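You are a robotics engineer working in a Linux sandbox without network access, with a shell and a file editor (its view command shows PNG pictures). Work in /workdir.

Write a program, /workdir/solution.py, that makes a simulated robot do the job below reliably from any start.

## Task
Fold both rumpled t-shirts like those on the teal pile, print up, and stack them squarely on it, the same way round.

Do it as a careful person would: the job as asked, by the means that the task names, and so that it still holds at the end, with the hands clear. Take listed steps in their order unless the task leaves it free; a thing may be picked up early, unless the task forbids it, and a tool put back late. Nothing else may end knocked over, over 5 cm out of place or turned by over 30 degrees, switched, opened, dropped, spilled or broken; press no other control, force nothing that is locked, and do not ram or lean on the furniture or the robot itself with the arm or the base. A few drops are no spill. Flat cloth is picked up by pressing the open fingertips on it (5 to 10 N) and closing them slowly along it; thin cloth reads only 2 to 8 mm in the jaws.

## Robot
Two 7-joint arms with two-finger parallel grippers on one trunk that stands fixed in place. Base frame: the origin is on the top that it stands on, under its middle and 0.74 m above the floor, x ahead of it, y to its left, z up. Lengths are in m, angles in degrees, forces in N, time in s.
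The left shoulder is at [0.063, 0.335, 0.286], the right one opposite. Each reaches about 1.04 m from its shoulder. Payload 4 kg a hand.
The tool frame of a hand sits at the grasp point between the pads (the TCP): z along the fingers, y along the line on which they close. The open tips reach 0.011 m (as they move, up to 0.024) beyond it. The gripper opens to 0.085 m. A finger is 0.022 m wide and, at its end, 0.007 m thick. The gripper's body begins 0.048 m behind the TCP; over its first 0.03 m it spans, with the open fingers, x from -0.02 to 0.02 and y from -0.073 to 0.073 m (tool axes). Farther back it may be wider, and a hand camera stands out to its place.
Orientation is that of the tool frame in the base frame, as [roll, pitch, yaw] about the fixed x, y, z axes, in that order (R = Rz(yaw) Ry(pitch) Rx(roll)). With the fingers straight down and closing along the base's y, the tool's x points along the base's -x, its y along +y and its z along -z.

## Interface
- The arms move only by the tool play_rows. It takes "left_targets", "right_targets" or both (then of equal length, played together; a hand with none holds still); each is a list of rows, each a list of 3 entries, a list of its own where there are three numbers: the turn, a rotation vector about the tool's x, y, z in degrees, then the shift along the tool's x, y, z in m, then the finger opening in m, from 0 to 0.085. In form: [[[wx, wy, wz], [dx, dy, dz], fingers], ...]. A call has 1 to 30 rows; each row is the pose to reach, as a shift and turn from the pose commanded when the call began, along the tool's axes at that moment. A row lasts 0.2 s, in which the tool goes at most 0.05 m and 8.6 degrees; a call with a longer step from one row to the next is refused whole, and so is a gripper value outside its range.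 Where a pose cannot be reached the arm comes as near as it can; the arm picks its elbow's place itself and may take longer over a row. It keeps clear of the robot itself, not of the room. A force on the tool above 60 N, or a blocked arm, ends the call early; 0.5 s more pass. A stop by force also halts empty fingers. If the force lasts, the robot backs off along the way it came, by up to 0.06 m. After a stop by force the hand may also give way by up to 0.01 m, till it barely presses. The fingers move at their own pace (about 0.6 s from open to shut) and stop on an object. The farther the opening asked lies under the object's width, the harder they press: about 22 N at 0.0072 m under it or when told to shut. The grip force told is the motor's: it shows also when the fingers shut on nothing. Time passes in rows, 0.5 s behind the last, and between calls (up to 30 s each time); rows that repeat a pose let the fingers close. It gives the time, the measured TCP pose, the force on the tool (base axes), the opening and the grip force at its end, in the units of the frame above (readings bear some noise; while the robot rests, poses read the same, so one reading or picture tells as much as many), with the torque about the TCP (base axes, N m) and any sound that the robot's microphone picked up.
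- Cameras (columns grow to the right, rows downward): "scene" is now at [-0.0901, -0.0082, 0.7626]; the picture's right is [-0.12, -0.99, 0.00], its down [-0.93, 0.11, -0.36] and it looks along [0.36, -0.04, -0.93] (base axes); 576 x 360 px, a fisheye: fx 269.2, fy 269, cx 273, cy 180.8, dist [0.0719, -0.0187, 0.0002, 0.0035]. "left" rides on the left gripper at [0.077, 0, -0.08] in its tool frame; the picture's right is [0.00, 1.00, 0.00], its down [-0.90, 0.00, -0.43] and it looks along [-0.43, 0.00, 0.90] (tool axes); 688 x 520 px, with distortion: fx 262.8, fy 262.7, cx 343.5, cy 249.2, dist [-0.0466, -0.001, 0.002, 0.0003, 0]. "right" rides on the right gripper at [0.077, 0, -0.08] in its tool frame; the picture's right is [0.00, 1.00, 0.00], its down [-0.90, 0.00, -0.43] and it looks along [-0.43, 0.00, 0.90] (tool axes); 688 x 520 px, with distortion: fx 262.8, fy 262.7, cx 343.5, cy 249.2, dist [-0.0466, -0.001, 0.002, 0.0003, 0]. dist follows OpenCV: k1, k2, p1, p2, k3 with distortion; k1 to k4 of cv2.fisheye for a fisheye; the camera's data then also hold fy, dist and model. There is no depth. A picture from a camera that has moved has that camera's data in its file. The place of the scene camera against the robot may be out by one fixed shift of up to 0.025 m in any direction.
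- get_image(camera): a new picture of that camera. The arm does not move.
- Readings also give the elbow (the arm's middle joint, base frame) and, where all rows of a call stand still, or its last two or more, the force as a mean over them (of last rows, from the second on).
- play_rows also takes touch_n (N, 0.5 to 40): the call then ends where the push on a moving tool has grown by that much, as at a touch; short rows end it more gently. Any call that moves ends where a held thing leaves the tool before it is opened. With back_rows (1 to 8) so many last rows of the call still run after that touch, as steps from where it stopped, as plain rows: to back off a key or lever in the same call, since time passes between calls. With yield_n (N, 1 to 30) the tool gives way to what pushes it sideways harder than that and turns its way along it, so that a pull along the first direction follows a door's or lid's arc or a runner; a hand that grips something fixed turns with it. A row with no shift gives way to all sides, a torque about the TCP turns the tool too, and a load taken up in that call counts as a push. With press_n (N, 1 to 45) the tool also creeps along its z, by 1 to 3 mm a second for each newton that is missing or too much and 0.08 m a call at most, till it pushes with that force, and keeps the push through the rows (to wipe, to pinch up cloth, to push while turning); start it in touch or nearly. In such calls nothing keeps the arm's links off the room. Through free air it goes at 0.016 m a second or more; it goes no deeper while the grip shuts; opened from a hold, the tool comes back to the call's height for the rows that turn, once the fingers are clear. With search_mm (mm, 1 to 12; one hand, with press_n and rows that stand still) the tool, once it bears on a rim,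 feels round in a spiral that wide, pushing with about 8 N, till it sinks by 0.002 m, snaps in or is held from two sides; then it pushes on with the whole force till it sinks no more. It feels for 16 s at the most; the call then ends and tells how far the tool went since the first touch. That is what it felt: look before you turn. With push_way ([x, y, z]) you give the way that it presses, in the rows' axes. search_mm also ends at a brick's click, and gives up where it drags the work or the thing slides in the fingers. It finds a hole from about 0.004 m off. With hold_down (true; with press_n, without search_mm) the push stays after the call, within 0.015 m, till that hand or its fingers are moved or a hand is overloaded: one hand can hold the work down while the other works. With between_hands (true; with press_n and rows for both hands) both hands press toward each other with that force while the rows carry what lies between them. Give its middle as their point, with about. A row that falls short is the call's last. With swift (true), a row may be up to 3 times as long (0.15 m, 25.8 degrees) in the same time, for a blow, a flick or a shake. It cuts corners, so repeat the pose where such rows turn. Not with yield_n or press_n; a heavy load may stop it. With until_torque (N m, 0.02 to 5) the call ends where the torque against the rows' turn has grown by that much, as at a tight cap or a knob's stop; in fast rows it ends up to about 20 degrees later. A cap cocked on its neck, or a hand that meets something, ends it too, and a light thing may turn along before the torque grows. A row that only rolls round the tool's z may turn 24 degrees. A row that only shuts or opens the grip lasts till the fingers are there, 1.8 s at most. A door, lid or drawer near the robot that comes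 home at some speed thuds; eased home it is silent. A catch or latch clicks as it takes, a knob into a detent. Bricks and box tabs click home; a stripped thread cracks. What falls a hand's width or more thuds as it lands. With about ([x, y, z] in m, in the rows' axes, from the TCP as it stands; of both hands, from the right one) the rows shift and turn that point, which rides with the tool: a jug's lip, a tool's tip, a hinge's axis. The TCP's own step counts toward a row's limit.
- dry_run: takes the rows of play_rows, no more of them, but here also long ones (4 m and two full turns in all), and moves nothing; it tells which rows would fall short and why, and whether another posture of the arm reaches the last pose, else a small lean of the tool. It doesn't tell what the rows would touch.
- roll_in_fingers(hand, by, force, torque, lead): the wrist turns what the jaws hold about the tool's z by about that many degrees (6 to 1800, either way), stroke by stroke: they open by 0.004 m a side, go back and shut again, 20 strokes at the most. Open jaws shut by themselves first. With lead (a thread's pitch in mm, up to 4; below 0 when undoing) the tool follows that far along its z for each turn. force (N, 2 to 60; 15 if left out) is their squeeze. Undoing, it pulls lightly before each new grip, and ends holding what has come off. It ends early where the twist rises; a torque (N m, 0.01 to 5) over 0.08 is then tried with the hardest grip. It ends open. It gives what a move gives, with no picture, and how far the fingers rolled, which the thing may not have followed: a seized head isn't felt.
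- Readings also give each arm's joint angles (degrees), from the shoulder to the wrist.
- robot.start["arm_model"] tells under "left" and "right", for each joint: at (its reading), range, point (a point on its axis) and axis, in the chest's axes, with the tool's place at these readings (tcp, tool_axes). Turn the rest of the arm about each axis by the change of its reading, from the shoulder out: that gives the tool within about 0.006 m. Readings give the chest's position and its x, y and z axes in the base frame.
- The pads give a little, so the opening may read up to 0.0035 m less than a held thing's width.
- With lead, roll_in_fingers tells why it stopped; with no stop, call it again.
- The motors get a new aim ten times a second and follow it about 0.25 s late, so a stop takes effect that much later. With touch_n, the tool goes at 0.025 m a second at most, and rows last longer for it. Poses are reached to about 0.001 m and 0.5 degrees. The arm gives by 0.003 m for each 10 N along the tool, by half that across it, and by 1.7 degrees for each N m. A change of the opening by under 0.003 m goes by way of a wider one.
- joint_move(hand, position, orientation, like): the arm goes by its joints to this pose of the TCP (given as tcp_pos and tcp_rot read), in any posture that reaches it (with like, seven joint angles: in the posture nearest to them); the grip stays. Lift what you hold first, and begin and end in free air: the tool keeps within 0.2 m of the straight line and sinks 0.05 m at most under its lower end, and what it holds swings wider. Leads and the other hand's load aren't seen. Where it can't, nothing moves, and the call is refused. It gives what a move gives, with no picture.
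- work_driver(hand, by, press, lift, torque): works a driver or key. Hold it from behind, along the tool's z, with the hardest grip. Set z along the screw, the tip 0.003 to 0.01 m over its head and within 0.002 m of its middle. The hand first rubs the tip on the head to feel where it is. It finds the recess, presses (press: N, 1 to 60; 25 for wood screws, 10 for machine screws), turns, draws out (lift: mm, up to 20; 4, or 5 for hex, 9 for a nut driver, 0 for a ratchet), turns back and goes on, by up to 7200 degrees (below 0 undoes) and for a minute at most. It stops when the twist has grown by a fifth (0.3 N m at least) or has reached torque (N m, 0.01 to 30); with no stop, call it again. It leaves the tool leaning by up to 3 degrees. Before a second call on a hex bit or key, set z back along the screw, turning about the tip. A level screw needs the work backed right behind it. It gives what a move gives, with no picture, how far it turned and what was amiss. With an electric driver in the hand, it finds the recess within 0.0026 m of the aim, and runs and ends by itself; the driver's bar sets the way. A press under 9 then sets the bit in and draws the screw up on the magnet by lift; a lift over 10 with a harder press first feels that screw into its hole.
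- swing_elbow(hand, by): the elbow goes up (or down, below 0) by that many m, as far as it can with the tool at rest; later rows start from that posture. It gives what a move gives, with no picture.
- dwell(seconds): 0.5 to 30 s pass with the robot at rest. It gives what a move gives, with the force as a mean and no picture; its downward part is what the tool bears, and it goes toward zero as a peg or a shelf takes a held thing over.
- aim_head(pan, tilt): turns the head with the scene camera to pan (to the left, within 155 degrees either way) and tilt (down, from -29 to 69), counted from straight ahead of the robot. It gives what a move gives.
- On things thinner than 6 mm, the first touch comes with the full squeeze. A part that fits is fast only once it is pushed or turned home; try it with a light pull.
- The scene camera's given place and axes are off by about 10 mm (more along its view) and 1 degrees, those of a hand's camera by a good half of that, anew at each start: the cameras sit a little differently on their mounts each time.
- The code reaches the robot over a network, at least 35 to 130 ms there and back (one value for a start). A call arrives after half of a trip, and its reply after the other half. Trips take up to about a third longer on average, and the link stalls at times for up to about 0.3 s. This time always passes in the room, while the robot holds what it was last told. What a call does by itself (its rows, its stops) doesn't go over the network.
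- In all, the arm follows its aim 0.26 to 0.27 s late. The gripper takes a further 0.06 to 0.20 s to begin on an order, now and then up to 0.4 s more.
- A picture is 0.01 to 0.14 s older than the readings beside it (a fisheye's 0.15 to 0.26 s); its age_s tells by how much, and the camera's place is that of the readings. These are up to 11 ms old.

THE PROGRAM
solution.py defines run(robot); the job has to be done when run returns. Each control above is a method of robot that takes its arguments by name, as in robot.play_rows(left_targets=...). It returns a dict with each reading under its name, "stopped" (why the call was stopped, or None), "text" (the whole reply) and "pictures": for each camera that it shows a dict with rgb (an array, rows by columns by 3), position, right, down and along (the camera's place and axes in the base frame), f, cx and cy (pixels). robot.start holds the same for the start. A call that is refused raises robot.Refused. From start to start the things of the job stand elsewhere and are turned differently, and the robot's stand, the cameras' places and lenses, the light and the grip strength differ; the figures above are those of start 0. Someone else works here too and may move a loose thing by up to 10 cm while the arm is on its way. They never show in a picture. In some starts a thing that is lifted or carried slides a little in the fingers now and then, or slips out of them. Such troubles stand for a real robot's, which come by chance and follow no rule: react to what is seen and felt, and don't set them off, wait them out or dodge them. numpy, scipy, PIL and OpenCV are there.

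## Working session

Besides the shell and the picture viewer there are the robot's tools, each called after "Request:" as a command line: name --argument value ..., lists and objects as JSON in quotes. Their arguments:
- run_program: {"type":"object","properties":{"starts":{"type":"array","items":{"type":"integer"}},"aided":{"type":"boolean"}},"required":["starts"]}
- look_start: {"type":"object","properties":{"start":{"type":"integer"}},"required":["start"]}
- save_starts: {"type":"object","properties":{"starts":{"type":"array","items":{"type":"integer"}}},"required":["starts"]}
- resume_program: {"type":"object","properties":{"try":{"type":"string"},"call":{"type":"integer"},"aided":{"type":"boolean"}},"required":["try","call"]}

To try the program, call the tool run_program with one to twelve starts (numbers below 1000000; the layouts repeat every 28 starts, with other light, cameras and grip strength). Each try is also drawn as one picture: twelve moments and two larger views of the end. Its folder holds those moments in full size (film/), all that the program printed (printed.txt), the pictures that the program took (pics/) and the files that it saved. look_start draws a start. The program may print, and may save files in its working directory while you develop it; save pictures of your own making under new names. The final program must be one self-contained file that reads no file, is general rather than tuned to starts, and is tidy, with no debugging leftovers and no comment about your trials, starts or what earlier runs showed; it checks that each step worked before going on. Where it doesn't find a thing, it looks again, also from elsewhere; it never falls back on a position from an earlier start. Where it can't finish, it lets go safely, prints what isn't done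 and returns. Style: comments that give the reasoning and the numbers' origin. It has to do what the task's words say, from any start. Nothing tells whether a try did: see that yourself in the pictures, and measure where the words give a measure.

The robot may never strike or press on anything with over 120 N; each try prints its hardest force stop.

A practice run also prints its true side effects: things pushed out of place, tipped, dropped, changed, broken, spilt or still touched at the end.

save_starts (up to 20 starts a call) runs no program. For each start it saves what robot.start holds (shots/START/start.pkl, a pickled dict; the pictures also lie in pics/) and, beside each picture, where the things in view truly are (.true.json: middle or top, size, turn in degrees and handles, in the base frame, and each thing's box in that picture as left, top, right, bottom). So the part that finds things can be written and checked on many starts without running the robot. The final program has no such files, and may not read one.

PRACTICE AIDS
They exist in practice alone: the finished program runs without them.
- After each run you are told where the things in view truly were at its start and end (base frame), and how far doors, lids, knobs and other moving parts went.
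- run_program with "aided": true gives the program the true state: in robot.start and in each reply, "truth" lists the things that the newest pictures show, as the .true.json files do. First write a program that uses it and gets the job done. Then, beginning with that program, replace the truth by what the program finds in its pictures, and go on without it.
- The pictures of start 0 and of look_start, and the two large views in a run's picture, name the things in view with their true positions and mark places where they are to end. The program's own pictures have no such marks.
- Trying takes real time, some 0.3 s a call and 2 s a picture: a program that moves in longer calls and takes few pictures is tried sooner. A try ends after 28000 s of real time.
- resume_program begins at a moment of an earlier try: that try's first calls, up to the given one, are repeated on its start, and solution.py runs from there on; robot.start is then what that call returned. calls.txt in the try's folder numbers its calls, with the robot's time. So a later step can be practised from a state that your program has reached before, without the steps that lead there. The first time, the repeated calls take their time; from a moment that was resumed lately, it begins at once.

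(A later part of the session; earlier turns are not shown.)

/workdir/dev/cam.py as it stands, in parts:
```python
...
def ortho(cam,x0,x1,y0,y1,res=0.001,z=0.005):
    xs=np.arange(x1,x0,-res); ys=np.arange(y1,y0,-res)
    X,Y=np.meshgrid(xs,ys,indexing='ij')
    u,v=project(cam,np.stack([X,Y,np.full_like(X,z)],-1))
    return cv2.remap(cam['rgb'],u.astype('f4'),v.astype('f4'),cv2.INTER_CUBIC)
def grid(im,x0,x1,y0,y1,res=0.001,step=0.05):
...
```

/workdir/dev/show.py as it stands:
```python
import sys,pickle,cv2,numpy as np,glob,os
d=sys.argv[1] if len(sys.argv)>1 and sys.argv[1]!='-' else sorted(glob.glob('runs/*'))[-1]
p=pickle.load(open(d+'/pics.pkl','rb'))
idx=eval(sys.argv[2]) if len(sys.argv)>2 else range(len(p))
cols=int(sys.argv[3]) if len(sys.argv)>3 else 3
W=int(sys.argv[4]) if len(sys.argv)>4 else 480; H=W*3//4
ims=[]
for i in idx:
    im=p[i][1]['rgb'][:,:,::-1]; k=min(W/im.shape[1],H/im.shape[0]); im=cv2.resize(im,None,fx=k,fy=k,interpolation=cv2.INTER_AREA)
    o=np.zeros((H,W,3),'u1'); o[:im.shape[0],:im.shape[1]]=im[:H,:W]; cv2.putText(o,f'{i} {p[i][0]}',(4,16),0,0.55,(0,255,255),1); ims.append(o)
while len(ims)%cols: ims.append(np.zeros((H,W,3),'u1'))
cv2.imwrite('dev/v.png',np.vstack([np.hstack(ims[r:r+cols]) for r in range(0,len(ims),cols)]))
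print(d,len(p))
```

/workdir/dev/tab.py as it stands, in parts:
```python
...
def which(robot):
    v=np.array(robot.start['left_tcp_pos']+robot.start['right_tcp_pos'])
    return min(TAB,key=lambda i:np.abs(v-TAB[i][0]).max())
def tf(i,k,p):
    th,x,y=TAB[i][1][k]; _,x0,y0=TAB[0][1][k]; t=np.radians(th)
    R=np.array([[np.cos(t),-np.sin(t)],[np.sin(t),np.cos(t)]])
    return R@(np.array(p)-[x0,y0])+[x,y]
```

Request:
run_program --starts '[0,1,8,16]'

```text
start 0: the program ran to its end; ended at 27 s after 20 calls; force stops 0; side effects: none; picture: runs/006_start0/film.png
truly, at the start (base frame, m): teal t-shirt middle [0.218, 0.154, 0.009]; teal t-shirt middle [0.155, -0.59, 0.009]; folded teal t-shirt middle [0.443, -0.196, 0.03], turned -89.0 degrees; folded teal t-shirt middle [0.45, -0.202, 0.01], turned -91.0 degrees
truly, at the end (base frame, m): teal t-shirt middle [0.218, 0.154, 0.009]; teal t-shirt middle [0.155, -0.59, 0.009]; folded teal t-shirt middle [0.423, -0.224, 0.03], turned -95.0 degrees; folded teal t-shirt middle [0.44, -0.218, 0.01], turned -96.0 degrees
start 0
over: t=5.8 real=5 stop=None | l [0.294, 0.237, 0.165] F[-5.3, 15.9, -0.6] w=0.0829 g=0.1 | r [0.372, 0.157, 0.156] F[5.9, -15.2, 1.3] w=0.084 g=0.0
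     left hand out of reach, approached as far as the arm can: row 15 (row 15: joint 4 at its end (1 is at the shoulder); short by 0.017 m and 2.0 degrees)
down: t=8.2 real=9 stop=None | l [0.294, 0.234, 0.165] F[-0.1, 0.9, 0.1] w=0.03 g=0.1 | r [0.361, 0.186, 0.105] F[-1.3, 0.8, -0.5] w=0.0296 g=0.1
     left hand out of reach, approached as far as the arm can: row 1 (row 1: joint 4 at its end (1 is at the shoulder); short by 0.034 m and 2.0 degrees)
pinch: t=9.4 real=10 stop=None | l [0.295, 0.233, 0.161] F[-0.5, 0.2, 0.7] w=0.03 g=0.0 | r [0.359, 0.188, 0.096] F[-0.4, -0.3, -1.0] w=0.0296 g=0.1
     left hand out of reach, approached as far as the arm can: row 3 (row 3: joint 4 at its end (1 is at the shoulder); short by 0.0 m and 0.0 degrees)
lift: t=10.9 real=15 stop=None | l [0.295, 0.234, 0.161] F[-0.3, -0.4, -0.2] w=0.0001 g=17.0 | r [0.359, 0.198, 0.122] F[0.5, 0.4, 0.1] w=0.0 g=17.8
     left hand out of reach, approached as far as the arm can: row 1 (row 1: joint 4 at its end (1 is at the shoulder); short by 0.021 m and 0.0 degrees)
up: t=14.3 real=19 stop=None | l [0.329, 0.313, 0.423] F[-0.1, 0.3, 0.5] w=0.0001 g=17.5 | r [0.331, -0.116, 0.421] F[-0.3, -1.1, 0.0] w=0.0 g=17.4
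stretch: t=15.2 real=22 stop=None | l [0.33, 0.322, 0.422] F[0.6, -0.9, -1.2] w=0.0001 g=17.7 | r [0.33, -0.119, 0.42] F[0.6, 0.2, -0.4] w=0.0 g=17.7
stretch: t=16.0 real=23 stop=None | l [0.33, 0.331, 0.422] F[0.5, 0.8, -0.2] w=0.0001 g=17.2 | r [0.33, -0.129, 0.419] F[0.1, 0.5, -0.3] w=0.0 g=18.2
stretch: t=16.9 real=24 stop=None | l [0.33, 0.34, 0.423] F[-0.1, -0.5, -0.4] w=0.0001 g=17.3 | r [0.33, -0.138, 0.42] F[0.3, -0.8, 0.1] w=0.0 g=17.5
lay: t=21.8 real=31 stop=None | l [0.52, 0.382, 0.045] F[1.0, -0.8, -1.0] w=0.0001 g=17.3 | r [0.519, -0.096, 0.041] F[-0.6, 0.0, 0.3] w=0.0 g=17.7
end: t=26.5 real=41 stop=None | l [0.418, 0.151, 0.3] F[-1.1, 0.5, 0.9] w=0.0501 g=0.1 | r [0.416, -0.297, 0.3] F[0.0, -0.4, -0.5] w=0.0505 g=0.1

start 1: the program ran to its end; ended at 23 s after 20 calls; force stops 0; side effects: none; picture: runs/006_start1/film.png
truly, at the start (base frame, m): teal t-shirt middle [0.234, 0.151, 0.009]; teal t-shirt middle [0.213, -0.562, 0.009]; folded teal t-shirt middle [0.443, -0.196, 0.03], turned -89.0 degrees; folded teal t-shirt middle [0.45, -0.202, 0.01], turned -91.0 degrees
truly, at the end (base frame, m): teal t-shirt middle [0.234, 0.151, 0.009]; teal t-shirt middle [0.213, -0.562, 0.009]; folded teal t-shirt middle [0.425, -0.223, 0.03], turned -92.0 degrees; folded teal t-shirt middle [0.443, -0.213, 0.01], turned -93.0 degrees
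0.44, -0.07, 0.192] F[0.9, -0.6, -0.1] w=0.0855 g=0.0
     right hand out of reach, approached as far as the arm can: row 12 (row 12: joint 6, 7 at its end (1 is at the shoulder); short by 0.007 m and 1.0 degrees)
down: t=6.9 real=10 stop=None | l [0.312, 0.192, 0.157] F[-0.5, 0.6, 0.7] w=0.0297 g=0.1 | r [0.437, -0.066, 0.187] F[-0.6, -0.4, 0.8] w=0.0301 g=0.0
     right hand out of reach, approached as far as the arm can: row 1 (row 1: joint 6, 7 at its end (1 is at the shoulder); short by 0.04 m and 2.0 degrees)
pinch: t=9.3 real=12 stop=None | l [0.314, 0.19, 0.148] F[0.2, -0.2, 0.7] w=0.0 g=23.7 | r [0.435, -0.064, 0.174] F[-0.1, 0.2, 1.0] w=0.0002 g=23.1
lift: t=10.2 real=16 stop=None | l [0.31, 0.2, 0.149] F[0.6, -0.4, -0.4] w=0.0 g=23.0 | r [0.431, -0.056, 0.172] F[0.7, 0.3, -0.3] w=0.0002 g=23.7
     right hand out of reach, approached as far as the arm can: row 1 (row 1: joint 6, 7 at its end (1 is at the shoulder); short by 0.034 m and 0.0 degrees)
up: t=11.1 real=17 stop=None | l [0.314, 0.215, 0.186] F[0.3, 0.4, -0.4] w=0.0 g=23.1 | r [0.424, -0.061, 0.19] F[0.4, -0.8, 0.2] w=0.0002 g=23.1
     right hand out of reach, approached as far as the arm can: row 1 (row 1: joint 6, 7 at its end (1 is at the shoulder); short by 0.021 m and 1.0 degrees)
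stretch: t=12.3 real=20 stop=None | l [0.32, 0.266, 0.304] F[-0.4, -0.1, 0.0] w=0.0 g=23.0 | r [0.391, -0.082, 0.267] F[1.0, -0.8, 0.2] w=0.0002 g=23.7
     right hand out of reach, approached as far as the arm can: row 3 (row 3: joint 6, 7 at its end (1 is at the shoulder); short by 0.043 m and 0.0 degrees)
stretch: t=13.1 real=21 stop=None | l [0.322, 0.284, 0.333] F[-0.6, 0.0, 0.0] w=0.0 g=23.5 | r [0.381, -0.093, 0.294] F[0.3, -0.7, 0.4] w=0.0002 g=22.7
     right hand out of reach, approached as far as the arm can: row 1 (row 1: joint 6, 7 at its end (1 is at the shoulder); short by 0.011 m and 0.0 degrees)
stretch: t=13.9 real=22 stop=None | l [0.324, 0.298, 0.355] F[0.5, 0.0, 0.4] w=0.0 g=23.5 | r [0.371, -0.102, 0.314] F[0.6, 0.4, -1.0] w=0.0002 g=23.0
     right hand out of reach, approached as far as the arm can: row 1 (row 1: joint 6, 7 at its end (1 is at the shoulder); short by 0.013 m and 0.0 degrees)
lay: t=17.9 real=28 stop=None | l [0.522, 0.38, 0.046] F[0.0, 0.6, -0.3] w=0.0 g=23.1 | r [0.52, -0.101, 0.046] F[0.0, -0.1, -0.3] w=0.0002 g=22.9
end: t=22.7 real=38 stop=None | l [0.422, 0.15, 0.3] F[0.7, 0.2, 0.2] w=0.0496 g=0.0 | r [0.419, -0.302, 0.302] F[-1.1, -1.0, 0.5] w=0.0504 g=0.1

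start 8: the program ran to its end; ended at 33 s after 19 calls; force stops 0; side effects: none; picture: runs/006_start8/film.png
truly, at the start (base frame, m): teal t-shirt middle [0.248, 0.141, 0.009]; teal t-shirt middle [0.207, -0.59, 0.009]; folded teal t-shirt middle [0.443, -0.196, 0.03], turned -89.0 degrees; folded teal t-shirt middle [0.45, -0.202, 0.01], turned -91.0 degrees
truly, at the end (base frame, m): teal t-shirt middle [0.345, 0.029, 0.017]; teal t-shirt middle [0.207, -0.59, 0.009]; folded teal t-shirt middle [0.443, -0.196, 0.03], turned -89.0 degrees; folded teal t-shirt middle [0.45, -0.202, 0.01], turned -91.0 degrees
start 8
over: t=4.8 real=4 stop=None | l [0.352, 0.2, 0.15] F[-0.4, 0.0, 0.0] w=0.0849 g=0.1 | r [0.361, 0.044, 0.154] F[0.4, -0.6, -0.2] w=0.0852 g=0.1
down: t=7.2 real=11 stop=None | l [0.351, 0.203, 0.032] F[0.3, 1.5, 3.4] w=0.0296 g=0.1 | r [0.36, 0.043, 0.032] F[-0.2, -0.4, 1.1] w=0.03 g=0.0
pinch: t=18.3 real=135 stop=None | l [0.351, 0.201, 0.028] F[-0.2, -0.8, 8.0] w=0.0021 g=4.8 | r [0.361, 0.048, 0.027] F[0.5, 1.0, 7.3] w=0.0035 g=9.3
lift: t=19.8 real=156 stop=None | l [0.347, 0.2, 0.145] F[0.2, 0.0, 0.6] w=0.0021 g=5.1 | r [0.358, 0.044, 0.147] F[0.5, 0.3, 0.1] w=0.0035 g=8.8
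up: t=22.1 real=175 stop=None | l [0.332, 0.182, 0.422] F[-0.2, -1.3, 0.2] w=0.0021 g=5.4 | r [0.332, 0.02, 0.405] F[0.9, 0.7, -0.2] w=0.0035 g=9.2
     right hand out of reach, approached as far as the arm can: row 7 (row 7: joint 6, 7 at its end (1 is at the shoulder); short by 0.01 m and 0.0 degrees)
stretch: t=23.1 real=186 stop=None | l [0.332, 0.192, 0.422] F[-0.4, -1.9, -1.3] w=0.0024 g=6.5 | r [0.33, 0.01, 0.42] F[0.5, 1.9, 0.0] w=0.0037 g=9.4
stretch: t=24.0 real=194 stop=None | l [0.332, 0.201, 0.424] F[-0.4, -5.5, -0.3] w=0.0028 g=6.7 | r [0.33, 0.002, 0.423] F[1.3, 5.7, -1.0] w=0.0037 g=10.1
lay: t=28.4 real=244 stop=None | l [0.522, 0.238, 0.042] F[0.7, 0.8, -0.7] w=0.0001 g=27.1 | r [0.521, 0.037, 0.048] F[0.6, 0.0, 0.3] w=0.0033 g=9.2
end: t=32.5 real=261 stop=None | l [0.421, 0.151, 0.3] F[0.5, -0.2, 0.1] w=0.0495 g=0.1 | r [0.42, -0.3, 0.302] F[0.1, 0.6, 0.3] w=0.0502 g=0.1

start 16: the program ran to its end; ended at 27 s after 20 calls; force stops 0; side effects: none; picture: runs/006_start16/film.png
truly, at the start (base frame, m): teal t-shirt middle [0.202, 0.123, 0.009]; teal t-shirt middle [0.148, -0.538, 0.009]; folded teal t-shirt middle [0.443, -0.196, 0.03], turned -89.0 degrees; folded teal t-shirt middle [0.45, -0.202, 0.01], turned -91.0 degrees
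truly, at the end (base frame, m): teal t-shirt middle [0.202, 0.123, 0.009]; teal t-shirt middle [0.148, -0.538, 0.009]; folded teal t-shirt middle [0.443, -0.196, 0.03], turned -89.0 degrees; folded teal t-shirt middle [0.45, -0.202, 0.01], turned -91.0 degrees
start 16
over: t=5.7 real=4 stop=None | l [0.26, 0.225, 0.149] F[-0.5, -0.3, 0.0] w=0.0852 g=0.1 | r [0.306, 0.019, 0.149] F[-0.4, -0.2, -0.9] w=0.0853 g=0.1
down: t=8.4 real=8 stop=None | l [0.26, 0.224, 0.148] F[-0.1, -0.6, -0.3] w=0.0301 g=0.1 | r [0.306, 0.018, 0.085] F[0.6, -0.6, -0.6] w=0.0304 g=0.0
     left hand out of reach, approached as far as the arm can: row 1 (row 1: joint 4 at its end (1 is at the shoulder); short by 0.038 m and 0.0 degrees)
pinch: t=9.7 real=9 stop=None | l [0.262, 0.223, 0.144] F[0.7, -0.8, -0.4] w=0.0301 g=0.0 | r [0.306, 0.021, 0.077] F[0.3, -0.2, 0.4] w=0.0304 g=0.0
     left hand out of reach, approached as far as the arm can: row 3 (row 3: joint 4 at its end (1 is at the shoulder); short by 0.0 m and 0.0 degrees)
lift: t=11.2 real=14 stop=None | l [0.257, 0.226, 0.149] F[0.3, -0.1, -0.3] w=0.0 g=30.5 | r [0.304, 0.02, 0.148] F[0.2, -0.1, 0.2] w=0.0 g=27.2
up: t=13.7 real=18 stop=None | l [0.326, 0.229, 0.418] F[0.0, 0.0, -0.4] w=0.0 g=30.4 | r [0.331, -0.032, 0.422] F[-0.1, -0.4, -0.6] w=0.0 g=26.8
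stretch: t=14.6 real=21 stop=None | l [0.328, 0.24, 0.418] F[0.1, -0.9, -0.1] w=0.0 g=30.2 | r [0.331, -0.04, 0.421] F[0.3, -0.2, 0.3] w=0.0 g=27.0
stretch: t=15.4 real=22 stop=None | l [0.326, 0.249, 0.419] F[0.0, -0.8, 0.2] w=0.0 g=30.1 | r [0.332, -0.05, 0.42] F[-1.2, 0.1, -0.4] w=0.0 g=27.3
stretch: t=16.3 real=23 stop=None | l [0.327, 0.259, 0.419] F[0.5, 0.5, -0.4] w=0.0 g=30.8 | r [0.331, -0.059, 0.42] F[0.0, 0.3, -0.5] w=0.0 g=27.0
lay: t=22.2 real=32 stop=None | l [0.518, 0.3, 0.05] F[0.8, 0.8, 0.2] w=0.0 g=30.3 | r [0.518, -0.021, 0.045] F[-0.5, -0.9, 0.6] w=0.0 g=26.7
end: t=26.7 real=40 stop=None | l [0.418, 0.15, 0.3] F[0.3, 0.5, 0.3] w=0.0504 g=0.1 | r [0.42, -0.299, 0.303] F[0.3, 0.8, -0.4] w=0.0501 g=0.0
```

```bash
cd /workdir; ls runs
```

```text
002_start1
004_start0
005_start0
006_start0
006_start1
006_start16
006_start8
```

```bash
cd /workdir; python3 dev/show.py runs/006_start8
```

```text
runs/006_start8 6
```

View /workdir/dev/v.png

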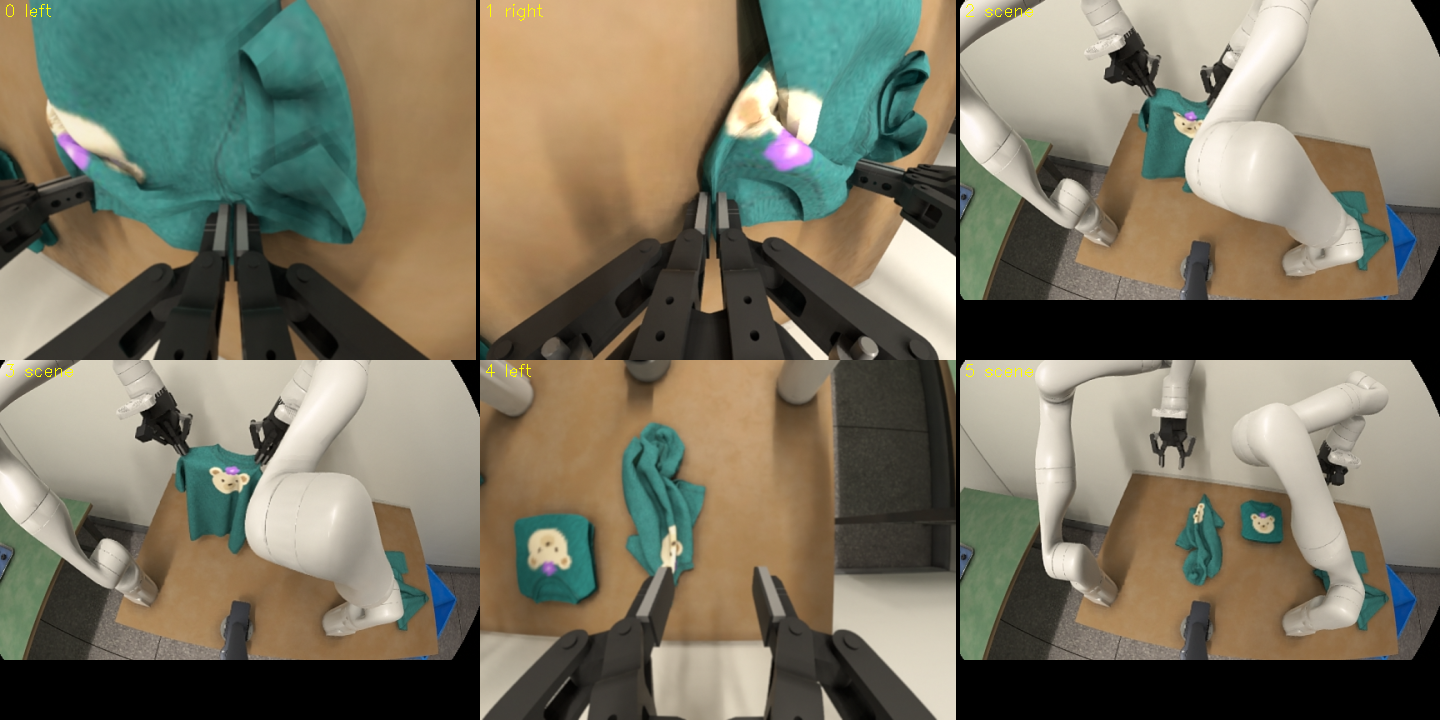

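```bash
cd /workdir; cat >> dev/cam.py <<'E'
def ray(cam,u,v):
    K=np.array([[cam['f'],0,cam['cx']],[0,cam['fy'],cam['cy']],[0,0,1.]])
    pt=np.array([[[u,v]]],float)
    q=cv2.fisheye.undistortPoints(pt,K,np.array(cam['dist'],float)) if cam['model']=='fisheye' else cv2.undistortPoints(pt,K,np.array(cam['dist'],float))
    a,b=q.ravel(); return cam['along']+a*cam['right']+b*cam['down']
def hit(cam,u,v,z=0):
    d=ray(cam,u,v); return cam['position']+d*(z-cam['position'][2])/d[2]
E
python3 - <<'E'
import sys; sys.path.insert(0,'dev')
from cam import *; import pickle
s=pickle.load(open('shots/0/start.pkl','rb'))['pictures']
print('left corner',hit(s['left'],583,231),'right corner',hit(s['right'],108,247))
print('skirting top (z=-0.66)',hit(s['left'],650,180,-0.66),hit(s['right'],40,187,-0.66),'floor',hit(s['right'],40,180,-0.74))
p=pickle.load(open('runs/004_start0/pics.pkl','rb'))
print(hit(p[5][1],100,223,-0.66),hit(p[5][1],100,212,-0.74), hit(p[1][1],190,100), hit(p[0][1],505,64))
ims=[]
for i in (0,5,9,15):
    c=pickle.load(open(f'shots/{i}/start.pkl','rb'))['pictures']['scene']; b=(-0.25,0.75,-0.95,0.55)
    ims.append(grid(ortho(c,*b,0.0025,0),*b,0.0025,0.1))
cv2.imwrite('dev/v.png',np.vstack([np.hstack(ims[:2]),np.hstack(ims[2:])]))
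E
which gcc g++ cc clang; pip list 2>/dev/null | head -30
```

```text
left corner [0.62319107 0.4090679  0.        ] right corner [ 0.63139645 -0.82405114  0.        ]
skirting top (z=-0.66) [ 0.64163892  1.31491229 -0.66      ] [ 0.66404306 -1.70977364 -0.66      ] floor [ 0.64886267 -1.79373453 -0.74      ]
[ 0.66860432 -1.65807994 -0.66      ] [ 0.64536419 -1.71915679 -0.74      ] [-0.07148636 -0.81816513  0.        ] [-0.08232293  0.4126202   0.        ]which: no gcc in (/usr/local/sbin:/usr/local/bin:/usr/sbin:/usr/bin:/sbin:/bin)
which: no g++ in (/usr/local/sbin:/usr/local/bin:/usr/sbin:/usr/bin:/sbin:/bin)
which: no cc in (/usr/local/sbin:/usr/local/bin:/usr/sbin:/usr/bin:/sbin:/bin)
which: no clang in (/usr/local/sbin:/usr/local/bin:/usr/sbin:/usr/bin:/sbin:/bin)
```

View /workdir/dev/v.png

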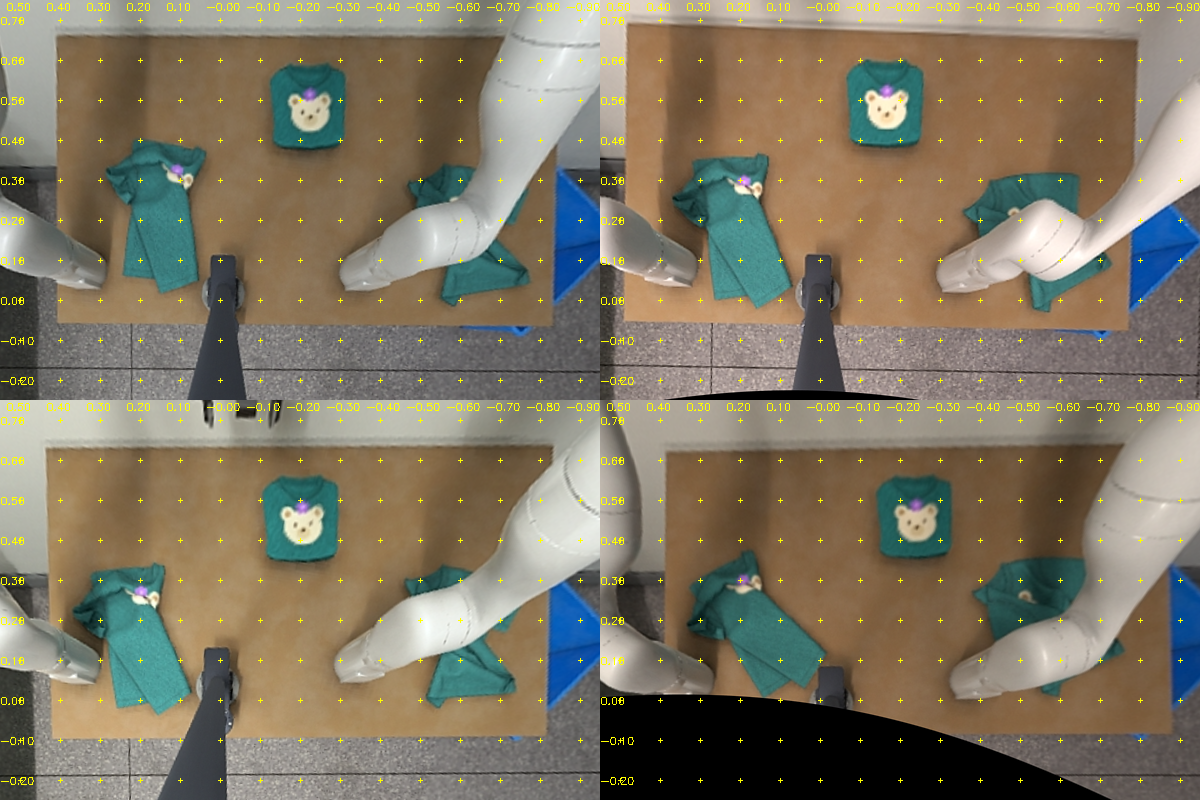

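```bash
cd /workdir; cat > dev/base.py <<'E'
import numpy as np, cv2, pickle, time
from scipy.spatial.transform import Rotation as Rot

HANDS=('left','right')
def rpy(a): return Rot.from_euler('xyz',a,degrees=True)
def rot(q): return Rot.from_euler('ZY',[q[3],q[4]],degrees=True)*rpy([180,0,180])
def tipz(pitch): return 0.024*np.cos(np.radians(pitch))+0.011*abs(np.sin(np.radians(pitch)))
# pose q = [x,y,z,yaw,pitch,opening]
class Arms:
    def __init__(s,robot):
        s.robot=robot; s.last=robot.start
        s.q={h:np.array([*s.pos(h),0,0,0.085]) for h in HANDS}
        s.cmd={h:(s.pos(h),s.rot(h)) for h in HANDS}
    def pos(s,h): return np.array(s.last[h+'_tcp_pos'],float)
    def rot(s,h): return rpy(s.last[h+'_tcp_rot'])
    def force(s,h): return np.array(s.last[h+'_wrist_force'],float)
    def play(s,paths,**kw):
        n=max(len(v) for v in paths.values())
        paths={h:list(v)+[v[-1]]*(n-len(v)) for h,v in paths.items()}
        for k in range(0,n,30):
            args={}
            for h,v in paths.items():
                p0,R0=s.cmd[h]
                args[h+'_targets']=[[(R0.inv()*rot(q)).as_rotvec(degrees=True).tolist(),R0.inv().apply(q[:3]-p0).tolist(),float(np.clip(q[5],0,0.085))] for q in v[k:k+30]]
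            s.last=s.robot.play_rows(**args,**kw)
            short='out of reach' in s.last['text']
            for h,v in paths.items():
                q=np.array(v[k:k+30][-1],float)
                if s.last['stopped'] or short or kw.get('press_n'):
                    q=np.array(min(v[k:k+30][::-1],key=lambda w:np.linalg.norm(w[:3]-s.pos(h))+0.1*(rot(w).inv()*s.rot(h)).magnitude()),float) if not kw.get('press_n') else q
                    q[:3]=s.pos(h); s.cmd[h]=(s.pos(h),s.rot(h))
                else: s.cmd[h]=(q[:3].copy(),rot(q))
                s.q[h]=q
            if s.last['stopped'] or short: break
        return s.last
    def at(s,h,p=None,z=None,yaw=None,pitch=None,g=None,frm=None):
        q=(s.q[h] if frm is None else frm).copy()
        if p is not None: q[:len(p)]=p
        for i,v in ((2,z),(3,yaw),(4,pitch),(5,g)):
            if v is not None: q[i]=v
        return q
    def go(s,*legs,step=0.045,turn=7.5,**kw):
        # legs: dicts hand -> dict of changes
        hands=[h for h in HANDS if any(h in l for l in legs)]
        cur={h:s.q[h] for h in hands}; paths={h:[] for h in hands}
        for l in legs:
            t={h:s.at(h,**l.get(h,{}),frm=cur[h]) for h in hands}
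            n=l.get('n',1); st=l.get('step',step)
            for h in hands:
                d=t[h]-cur[h]; n=max(n,int(np.ceil(np.linalg.norm(d[:3])/st)),int(np.ceil(np.hypot(d[3],d[4])/turn)))
            for h in hands: paths[h]+=[cur[h]+(t[h]-cur[h])*i/n for i in range(1,n+1)]
            cur=t
        return s.play(paths,**kw)
def both(**k): return dict(left=k,right=k)
T0=time.time()
def log(*a):
    with open('log.txt','a') as f: print(*a,file=f)
def brief(a,tag,hands=HANDS):
    r=a.last
    s=f"{tag}: t={r['t']} real={time.time()-T0:.0f}"
    for h in hands: s+=f" |{h[0]} {np.round(r[h+'_tcp_pos'],3).tolist()} F{r[h+'_wrist_force']} w={r[h+'_gripper_width']*1000:.1f} g={r[h+'_finger_force']}".replace(', ',' ')
    for l in r['text'].split('\n'):
        if not any(l.startswith(k) for k in ('t:','left_','right_','chest','head','left joints','right joints')): s+='\n     '+l[:130]
    log(s)
PICS=[]
def shot(a,c):
    r=a.robot.get_image(camera=c); PICS.append((c,r['pictures'][c])); pickle.dump(PICS,open('pics.pkl','wb')); return r['pictures'][c]
E
cat > dev/e1.py <<'E'
def run(robot):
    a=Arms(robot); i=which(robot); log('start',i)
    robot.aim_head(pan=10,tilt=55)
    # mode, opening, left point, nominal half width
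    V={8:(0,0.03,(0.262,0.255),0.13),12:(1,0.03,(0.262,0.255),0.13),11:(2,0.03,(0.262,0.255),0.13),2:(3,0.03,(0.262,0.255),0.13),
       1:(0,0.045,(0.305,0.225),0.08),7:(1,0.045,(0.305,0.225),0.08),18:(2,0.045,(0.305,0.225),0.08),22:(3,0.045,(0.305,0.225),0.08)}[i]
    mode,op,pl,w=V
    L,R=tf(i,0,pl),tf(i,0,(0.325,0.062))
    pl_=-10 if np.hypot(L[0]-0.063,L[1]-0.335)<0.26 else 0
    a.go(dict(left=dict(p=[*L,0.12],yaw=180,pitch=pl_,g=op),right=dict(p=[R[0],R[1]-0.1,0.12],yaw=180,g=op)),dict(right=dict(p=R)),both(z=0.05)); brief(a,'over')
    zl,zr=tipz(pl_),tipz(0)
    if mode==0:
        a.go(dict(left=dict(z=zl),right=dict(z=zr),n=2)); brief(a,'down')
        a.go(both(g=0)); brief(a,'shut')
    if mode==1:
        a.go(dict(left=dict(z=zl),right=dict(z=zr),n=2)); brief(a,'down')
        a.go(dict(left=dict(g=0,yaw=186),right=dict(g=0,yaw=186),n=6)); brief(a,'shut')
    if mode==2:
        a.go(dict(left=dict(z=zl+0.004),right=dict(z=zr+0.004),n=2)); brief(a,'down')
        a.go(dict(left={},right={},n=3),both(g=0),press_n=7); brief(a,'shut')
    if mode==3:
        a.go(dict(left=dict(z=zl+0.004),right=dict(z=zr+0.004),n=2)); brief(a,'down')
        a.go(dict(left={},right={},n=3),press_n=7); brief(a,'press')
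        a.go(both(g=0)); brief(a,'shut')
    a.go(both(z=0.12),dict(left=dict(p=[0.46,0.13+w,0.42],pitch=0,yaw=180),right=dict(p=[0.46,0.13-w,0.42],yaw=180))); brief(a,'up')
    a.go(dict(left=dict(p=[0.46,0.13+w+0.08]),right=dict(p=[0.46,0.13-w-0.08])),step=0.005,touch_n=1.5); brief(a,'stretch'); shot(a,'scene')
    w=(a.pos('left')[1]-a.pos('right')[1])/2-0.003
    def P(x,z,**k): return dict(left=dict(p=[x,0.11+w,z],**k),right=dict(p=[x,0.11-w,z],**k))
    a.go(P(0.5,0.40),P(0.44,0.3),P(0.2,0.07,pitch=-20),P(0.17,0.035)); brief(a,'lay')
    a.go(both(g=0.04),both(z=0.12)); 
    a.go(dict(left=dict(p=[0.33,0.12,0.38],pitch=7,g=0.085),right=dict(p=[0.35,-0.3,0.3],pitch=0)));shot(a,'left'); brief(a,'end')
E
cat dev/base.py dev/tab.py dev/e1.py > solution.py
```

```text
(no output)
```

Request:
run_program --starts '[8,12,11,2,1,7,18,22]'

```text
start 8: the program ran to its end; ended at 27 s after 11 calls; force stops 0; side effects: none; picture: runs/007_start8/film.png
truly, at the start (base frame, m): teal t-shirt middle [0.248, 0.141, 0.009]; teal t-shirt middle [0.207, -0.59, 0.009]; folded teal t-shirt middle [0.443, -0.196, 0.03], turned -89.0 degrees; folded teal t-shirt middle [0.45, -0.202, 0.01], turned -91.0 degrees
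truly, at the end (base frame, m): teal t-shirt middle [0.234, 0.09, 0.007]; teal t-shirt middle [0.207, -0.59, 0.009]; folded teal t-shirt middle [0.443, -0.196, 0.03], turned -89.0 degrees; folded teal t-shirt middle [0.45, -0.202, 0.01], turned -91.0 degrees

start 12: the program ran to its end; ended at 28 s after 11 calls; force stops 0; side effects: none; picture: runs/007_start12/film.png
truly, at the start (base frame, m): teal t-shirt middle [0.26, 0.193, 0.009]; teal t-shirt middle [0.241, -0.545, 0.009]; folded teal t-shirt middle [0.443, -0.196, 0.03], turned -89.0 degrees; folded teal t-shirt middle [0.45, -0.202, 0.01], turned -91.0 degrees
truly, at the end (base frame, m): teal t-shirt middle [0.246, 0.07, 0.006]; teal t-shirt middle [0.241, -0.545, 0.009]; folded teal t-shirt middle [0.443, -0.196, 0.03], turned -89.0 degrees; folded teal t-shirt middle [0.45, -0.202, 0.01], turned -91.0 degrees

start 11: the program ran to its end; ended at 25 s after 11 calls; force stops 0; side effects: none; picture: runs/007_start11/film.png
truly, at the start (base frame, m): teal t-shirt middle [0.244, 0.131, 0.009]; teal t-shirt middle [0.188, -0.581, 0.009]; folded teal t-shirt middle [0.443, -0.196, 0.03], turned -89.0 degrees; folded teal t-shirt middle [0.45, -0.202, 0.01], turned -91.0 degrees
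truly, at the end (base frame, m): teal t-shirt middle [0.231, 0.071, 0.007]; teal t-shirt middle [0.188, -0.581, 0.009]; folded teal t-shirt middle [0.443, -0.196, 0.03], turned -89.0 degrees; folded teal t-shirt middle [0.45, -0.202, 0.01], turned -91.0 degrees

start 2: the program ran to its end; ended at 28 s after 12 calls; force stops 0; side effects: none; picture: runs/007_start2/film.png
truly, at the start (base frame, m): teal t-shirt middle [0.246, 0.122, 0.009]; teal t-shirt middle [0.145, -0.534, 0.009]; folded teal t-shirt middle [0.443, -0.196, 0.03], turned -89.0 degrees; folded teal t-shirt middle [0.45, -0.202, 0.01], turned -91.0 degrees
truly, at the end (base frame, m): teal t-shirt middle [0.235, 0.08, 0.008]; teal t-shirt middle [0.145, -0.534, 0.009]; folded teal t-shirt middle [0.443, -0.196, 0.03], turned -89.0 degrees; folded teal t-shirt middle [0.45, -0.202, 0.01], turned -91.0 degrees

start 1: the program ran to its end; ended at 28 s after 11 calls; force stops 0; side effects: none; picture: runs/007_start1/film.png
truly, at the start (base frame, m): teal t-shirt middle [0.234, 0.151, 0.009]; teal t-shirt middle [0.213, -0.562, 0.009]; folded teal t-shirt middle [0.443, -0.196, 0.03], turned -89.0 degrees; folded teal t-shirt middle [0.45, -0.202, 0.01], turned -91.0 degrees
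truly, at the end (base frame, m): teal t-shirt middle [0.216, 0.141, 0.01]; teal t-shirt middle [0.213, -0.562, 0.009]; folded teal t-shirt middle [0.443, -0.196, 0.03], turned -89.0 degrees; folded teal t-shirt middle [0.45, -0.202, 0.01], turned -91.0 degrees

start 7: the program ran to its end; ended at 25 s after 11 calls; force stops 0; side effects: none; picture: runs/007_start7/film.png
truly, at the start (base frame, m): teal t-shirt middle [0.232, 0.163, 0.009]; teal t-shirt middle [0.197, -0.535, 0.009]; folded teal t-shirt middle [0.443, -0.146, 0.03], turned -89.0 degrees; folded teal t-shirt middle [0.45, -0.152, 0.01], turned -91.0 degrees
truly, at the end (base frame, m): teal t-shirt middle [0.224, 0.126, 0.013]; teal t-shirt middle [0.197, -0.535, 0.009]; folded teal t-shirt middle [0.443, -0.146, 0.03], turned -89.0 degrees; folded teal t-shirt middle [0.45, -0.152, 0.01], turned -91.0 degrees

start 18: the program ran to its end; ended at 29 s after 11 calls; force stops 0; side effects: none; picture: runs/007_start18/film.png
truly, at the start (base frame, m): teal t-shirt middle [0.247, 0.168, 0.009]; teal t-shirt middle [0.163, -0.587, 0.009]; folded teal t-shirt middle [0.443, -0.196, 0.03], turned -89.0 degrees; folded teal t-shirt middle [0.45, -0.202, 0.01], turned -91.0 degrees
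truly, at the end (base frame, m): teal t-shirt middle [0.213, 0.122, 0.015]; teal t-shirt middle [0.163, -0.587, 0.009]; folded teal t-shirt middle [0.443, -0.196, 0.03], turned -89.0 degrees; folded teal t-shirt middle [0.45, -0.202, 0.01], turned -91.0 degrees

start 22: the program ran to its end; ended at 26 s after 12 calls; force stops 0; side effects: none; picture: runs/007_start22/film.png
truly, at the start (base frame, m): teal t-shirt middle [0.228, 0.166, 0.009]; teal t-shirt middle [0.241, -0.592, 0.009]; folded teal t-shirt middle [0.443, -0.196, 0.03], turned -89.0 degrees; folded teal t-shirt middle [0.45, -0.202, 0.01], turned -91.0 degrees
truly, at the end (base frame, m): teal t-shirt middle [0.217, 0.135, 0.012]; teal t-shirt middle [0.241, -0.592, 0.009]; folded teal t-shirt middle [0.443, -0.196, 0.03], turned -89.0 degrees; folded teal t-shirt middle [0.45, -0.202, 0.01], turned -91.0 degrees
```

```bash
cd /workdir; for s in 8 12 11 2 1 7 18 22; do cat runs/007_start$s/log.txt | grep -v '^over\|^end'; done
```

```text
start 8
down: t=9.3 real=28 |l [0.295 0.241 0.028] F[-0.4 0.2 10.2] w=31.2 g=0.8 |r [0.353 0.046 0.027] F[-0.1 -0.7 5.0] w=30.2 g=0.1
shut: t=11.6 real=73 |l [0.295 0.241 0.029] F[0.9 -3.4 10.0] w=4.1 g=33.2 |r [0.353 0.048 0.028] F[1.5 1.3 6.4] w=3.7 g=33.0
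up: t=14.5 real=123 |l [0.461 0.258 0.416] F[-1.4 -7.3 0.4] w=4.1 g=32.8 |r [0.46 0.002 0.421] F[1.2 6.4 -0.4] w=4.0 g=32.8
stretch: t=15.7 real=147 |l [0.459 0.258 0.418] F[0.1 -5.8 0.2] w=4.1 g=32.5 |r [0.46 0.002 0.422] F[0.4 6.5 -0.3] w=4.0 g=32.7
     stopped in row 3 (left hand): the force on the tool changed by as much as was asked; the commanded pose now lies on the row's line
lay: t=21.3 real=250 |l [0.176 0.239 0.033] F[-0.4 -7.3 1.5] w=4.1 g=32.7 |r [0.172 -0.019 0.036] F[2.1 7.7 0.8] w=4.0 g=32.4
start 12
down: t=9.2 real=27 |l [0.291 0.298 0.028] F[-1.0 -0.5 8.0] w=30.2 g=1.1 |r [0.378 0.115 0.026] F[-0.1 0.2 4.9] w=30.4 g=0.1
shut: t=11.1 real=62 |l [0.291 0.298 0.029] F[-0.5 -2.5 12.2] w=6.6 g=5.8 |r [0.378 0.117 0.027] F[0.1 0.9 5.9] w=6.4 g=7.3
up: t=14.1 real=114 |l [0.459 0.259 0.421] F[0.3 -3.8 -0.1] w=3.6 g=27.1 |r [0.46 0.001 0.421] F[0.5 2.8 0.3] w=6.4 g=7.8
stretch: t=15.4 real=136 |l [0.459 0.262 0.42] F[-0.4 -2.9 -0.1] w=3.6 g=26.8 |r [0.459 -0.003 0.422] F[0.2 3.6 0.0] w=6.4 g=8.0
     stopped in row 3 (left hand): the force on the tool changed by as much as was asked; the commanded pose now lies on the row's line
lay: t=22.1 real=260 |l [0.174 0.241 0.033] F[0.5 -2.5 2.6] w=3.6 g=26.7 |r [0.173 -0.024 0.035] F[0.4 3.6 0.0] w=6.4 g=7.3
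start 11
down: t=9.3 real=25 |l [0.274 0.236 0.029] F[0.0 0.3 0.9] w=29.9 g=0.1 |r [0.36 0.053 0.027] F[0.0 0.9 1.8] w=30.5 g=0.3
shut: t=11.1 real=56 |l [0.274 0.236 0.029] F[-0.5 -0.9 7.1] w=3.4 g=27.0 |r [0.361 0.056 0.027] F[-0.4 2.4 7.9] w=3.7 g=26.3
up: t=13.9 real=105 |l [0.461 0.259 0.416] F[-0.1 -5.7 0.6] w=3.4 g=26.3 |r [0.461 0.003 0.419] F[0.9 4.5 -0.4] w=4.4 g=27.1
stretch: t=15.0 real=125 |l [0.46 0.259 0.416] F[-1.0 -4.8 0.5] w=3.4 g=26.5 |r [0.46 0.002 0.418] F[0.9 5.0 -0.8] w=4.4 g=26.7
     stopped in row 3 (left hand): the force on the tool changed by as much as was asked; the commanded pose now lies on the row's line
lay: t=19.7 real=217 |l [0.176 0.238 0.035] F[-0.6 -5.6 1.1] w=3.4 g=27.0 |r [0.17 -0.02 0.036] F[0.9 6.0 1.7] w=4.4 g=27.1
start 2
down: t=9.5 real=27 |l [0.255 0.232 0.029] F[0.1 -0.2 1.7] w=30.4 g=0.1 |r [0.376 0.069 0.028] F[0.0 0.9 -0.5] w=30.3 g=0.1
press: t=10.7 real=43 |l [0.255 0.232 0.028] F[-0.7 -1.2 5.3] w=30.4 g=0.1 |r [0.377 0.069 0.026] F[-0.7 -0.1 7.1] w=30.4 g=0.3
shut: t=12.1 real=71 |l [0.255 0.232 0.029] F[0.7 -1.0 9.4] w=4.5 g=10.3 |r [0.378 0.071 0.027] F[0.2 1.7 7.5] w=4.8 g=31.5
up: t=15.1 real=123 |l [0.458 0.259 0.418] F[-0.2 -4.1 1.2] w=4.3 g=8.8 |r [0.458 -0.0 0.417] F[0.9 3.4 -1.6] w=4.8 g=31.7
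stretch: t=16.4 real=144 |l [0.458 0.261 0.418] F[-0.6 -3.1 0.2] w=4.3 g=8.2 |r [0.459 -0.004 0.418] F[1.0 3.3 -0.3] w=4.8 g=32.0
     stopped in row 3 (left hand): the force on the tool changed by as much as was asked; the commanded pose now lies on the row's line
lay: t=23.2 real=275 |l [0.172 0.244 0.034] F[0.9 -3.6 1.3] w=4.3 g=8.1 |r [0.171 -0.018 0.036] F[0.7 2.0 2.7] w=4.8 g=32.2
start 1
down: t=9.1 real=31 |l [0.326 0.215 0.026] F[-0.4 -0.3 6.3] w=45.4 g=0.9 |r [0.332 0.052 0.026] F[0.1 0.0 1.2] w=45.2 g=0.2
shut: t=14.7 real=165 |l [0.327 0.212 0.028] F[-0.4 -5.9 9.7] w=6.5 g=14.6 |r [0.333 0.056 0.028] F[0.5 4.0 4.4] w=3.8 g=28.5
up: t=17.6 real=236 |l [0.462 0.208 0.42] F[-1.9 -2.1 -0.2] w=6.5 g=13.3 |r [0.459 0.053 0.42] F[0.9 2.7 -0.9] w=3.8 g=29.0
stretch: t=18.7 real=258 |l [0.462 0.207 0.419] F[-1.1 -3.3 -0.2] w=6.5 g=14.1 |r [0.459 0.051 0.419] F[0.0 2.6 0.4] w=3.8 g=28.6
     stopped in row 3 (left hand): the force on the tool changed by as much as was asked; the commanded pose now lies on the row's line
lay: t=22.5 real=332 |l [0.17 0.188 0.035] F[0.7 -2.5 1.9] w=6.5 g=13.0 |r [0.17 0.034 0.036] F[0.1 2.1 0.5] w=3.8 g=29.2
start 7
down: t=9.3 real=30 |l [0.305 0.249 0.027] F[-0.1 0.1 1.5] w=45.7 g=0.6 |r [0.352 0.091 0.025] F[-0.8 1.4 3.8] w=45.2 g=0.6
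shut: t=11.7 real=83 |l [0.305 0.247 0.029] F[0.7 -4.2 8.8] w=7.8 g=5.5 |r [0.353 0.095 0.027] F[-0.6 4.2 5.0] w=4.3 g=33.5
up: t=14.6 real=132 |l [0.459 0.207 0.418] F[-0.9 -2.8 -0.3] w=6.6 g=3.3 |r [0.463 0.05 0.422] F[1.4 3.1 -0.9] w=4.3 g=33.9
stretch: t=15.8 real=154 |l [0.459 0.208 0.419] F[-1.0 -3.9 0.3] w=6.6 g=3.7 |r [0.462 0.047 0.422] F[0.9 3.7 -1.3] w=4.3 g=33.8
     stopped in row 3 (left hand): the force on the tool changed by as much as was asked; the commanded pose now lies on the row's line
lay: t=19.7 real=243 |l [0.172 0.189 0.035] F[0.1 -2.1 4.0] w=4.1 g=34.2 |r [0.169 0.034 0.034] F[1.5 2.7 0.0] w=4.3 g=33.9
start 18
down: t=9.4 real=30 |l [0.305 0.264 0.029] F[-0.7 -1.2 1.0] w=45.6 g=0.0 |r [0.379 0.118 0.028] F[-0.3 -0.3 -0.1] w=45.2 g=0.0
shut: t=15.6 real=139 |l [0.306 0.262 0.028] F[1.2 -3.4 6.1] w=6.4 g=12.6 |r [0.378 0.122 0.027] F[-1.6 3.5 7.1] w=6.9 g=6.4
up: t=18.4 real=204 |l [0.461 0.206 0.417] F[-1.3 -4.8 0.0] w=6.4 g=12.9 |r [0.46 0.053 0.414] F[1.6 4.6 -1.1] w=4.9 g=20.5
stretch: t=19.5 real=226 |l [0.461 0.205 0.417] F[-0.5 -4.6 0.6] w=6.4 g=12.9 |r [0.46 0.052 0.415] F[1.3 4.3 0.1] w=4.9 g=21.0
     stopped in row 2 (left hand): the force on the tool changed by as much as was asked; the commanded pose now lies on the row's line
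lay: t=23.3 real=307 |l [0.172 0.186 0.035] F[-0.9 -5.3 3.1] w=6.4 g=12.6 |r [0.173 0.031 0.037] F[1.1 5.4 -0.1] w=4.9 g=20.8
start 22
down: t=9.6 real=19 |l [0.279 0.267 0.03] F[-0.1 0.8 -0.1] w=45.4 g=0.0 |r [0.364 0.125 0.028] F[-0.6 0.4 -0.7] w=45.4 g=0.0
press: t=11.4 real=47 |l [0.278 0.266 0.026] F[0.0 -0.8 7.1] w=44.7 g=1.3 |r [0.364 0.127 0.024] F[0.5 -0.4 5.2] w=45.6 g=1.0
shut: t=13.1 real=82 |l [0.279 0.263 0.029] F[1.0 -6.2 12.1] w=6.4 g=12.5 |r [0.364 0.13 0.027] F[-1.4 3.7 8.6] w=5.6 g=20.7
up: t=16.0 real=163 |l [0.464 0.206 0.413] F[-1.4 -6.2 -0.3] w=6.4 g=12.8 |r [0.462 0.05 0.417] F[1.7 6.1 -0.4] w=5.6 g=21.3
stretch: t=17.1 real=204 |l [0.462 0.205 0.414] F[-0.8 -4.3 -0.4] w=6.1 g=11.9 |r [0.462 0.049 0.417] F[2.1 5.1 0.3] w=5.6 g=20.9
     stopped in row 3 (left hand): the force on the tool changed by as much as was asked; the commanded pose now lies on the row's line
lay: t=20.8 real=305 |l [0.174 0.186 0.038] F[0.5 -3.1 3.3] w=6.1 g=12.2 |r [0.17 0.034 0.037] F[-0.3 3.4 0.5] w=5.1 g=21.1
```

```bash
cd /workdir; cat > dev/multi.py <<'E'
import sys,pickle,cv2,numpy as np,glob,os
sys.path.insert(0,'dev'); from cam import *
# usage: run starts pics cols [W]   ; pics: list of index or ('o',index)
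run=sys.argv[1]; starts=eval(sys.argv[2]); idx=eval(sys.argv[3]); cols=int(sys.argv[4]); W=int(sys.argv[5]) if len(sys.argv)>5 else 400
box=eval(sys.argv[6]) if len(sys.argv)>6 else (0.0,0.62,-0.22,0.42)
ims=[]; H=int(W*(box[1]-box[0])/(box[3]-box[2]))
for s in starts:
    p=pickle.load(open(glob.glob(f'runs/{run}_*start{s}')[0]+'/pics.pkl','rb'))
    for i in idx:
        o=np.zeros((H,W,3),'u1')
        try:
            if isinstance(i,str):
                c=p[int(i)][1]; r=(box[3]-box[2])/W; im=grid(ortho(c,*box,r),*box,r,0.1)
            else:
                im=p[i][1]['rgb'][:,:,::-1]
                if p[i][0]=='scene': im=im[:,90:460]
                k=min(W/im.shape[1],H/im.shape[0]); im=cv2.resize(im,None,fx=k,fy=k,interpolation=cv2.INTER_AREA)
            o[:im.shape[0],:im.shape[1]]=im[:H,:W]
        except IndexError: pass
        cv2.putText(o,f's{s} #{i}',(4,H-6),0,0.5,(0,255,255),1); ims.append(o)
while len(ims)%cols: ims.append(np.zeros((H,W,3),'u1'))
cv2.imwrite('dev/v.png',np.vstack([np.hstack(ims[r:r+cols]) for r in range(0,len(ims),cols)]))
E
python3 dev/multi.py 007 "[8,12,11,2,1,7]" "[0,'1']" 4 380
```

```text
(no output)
```

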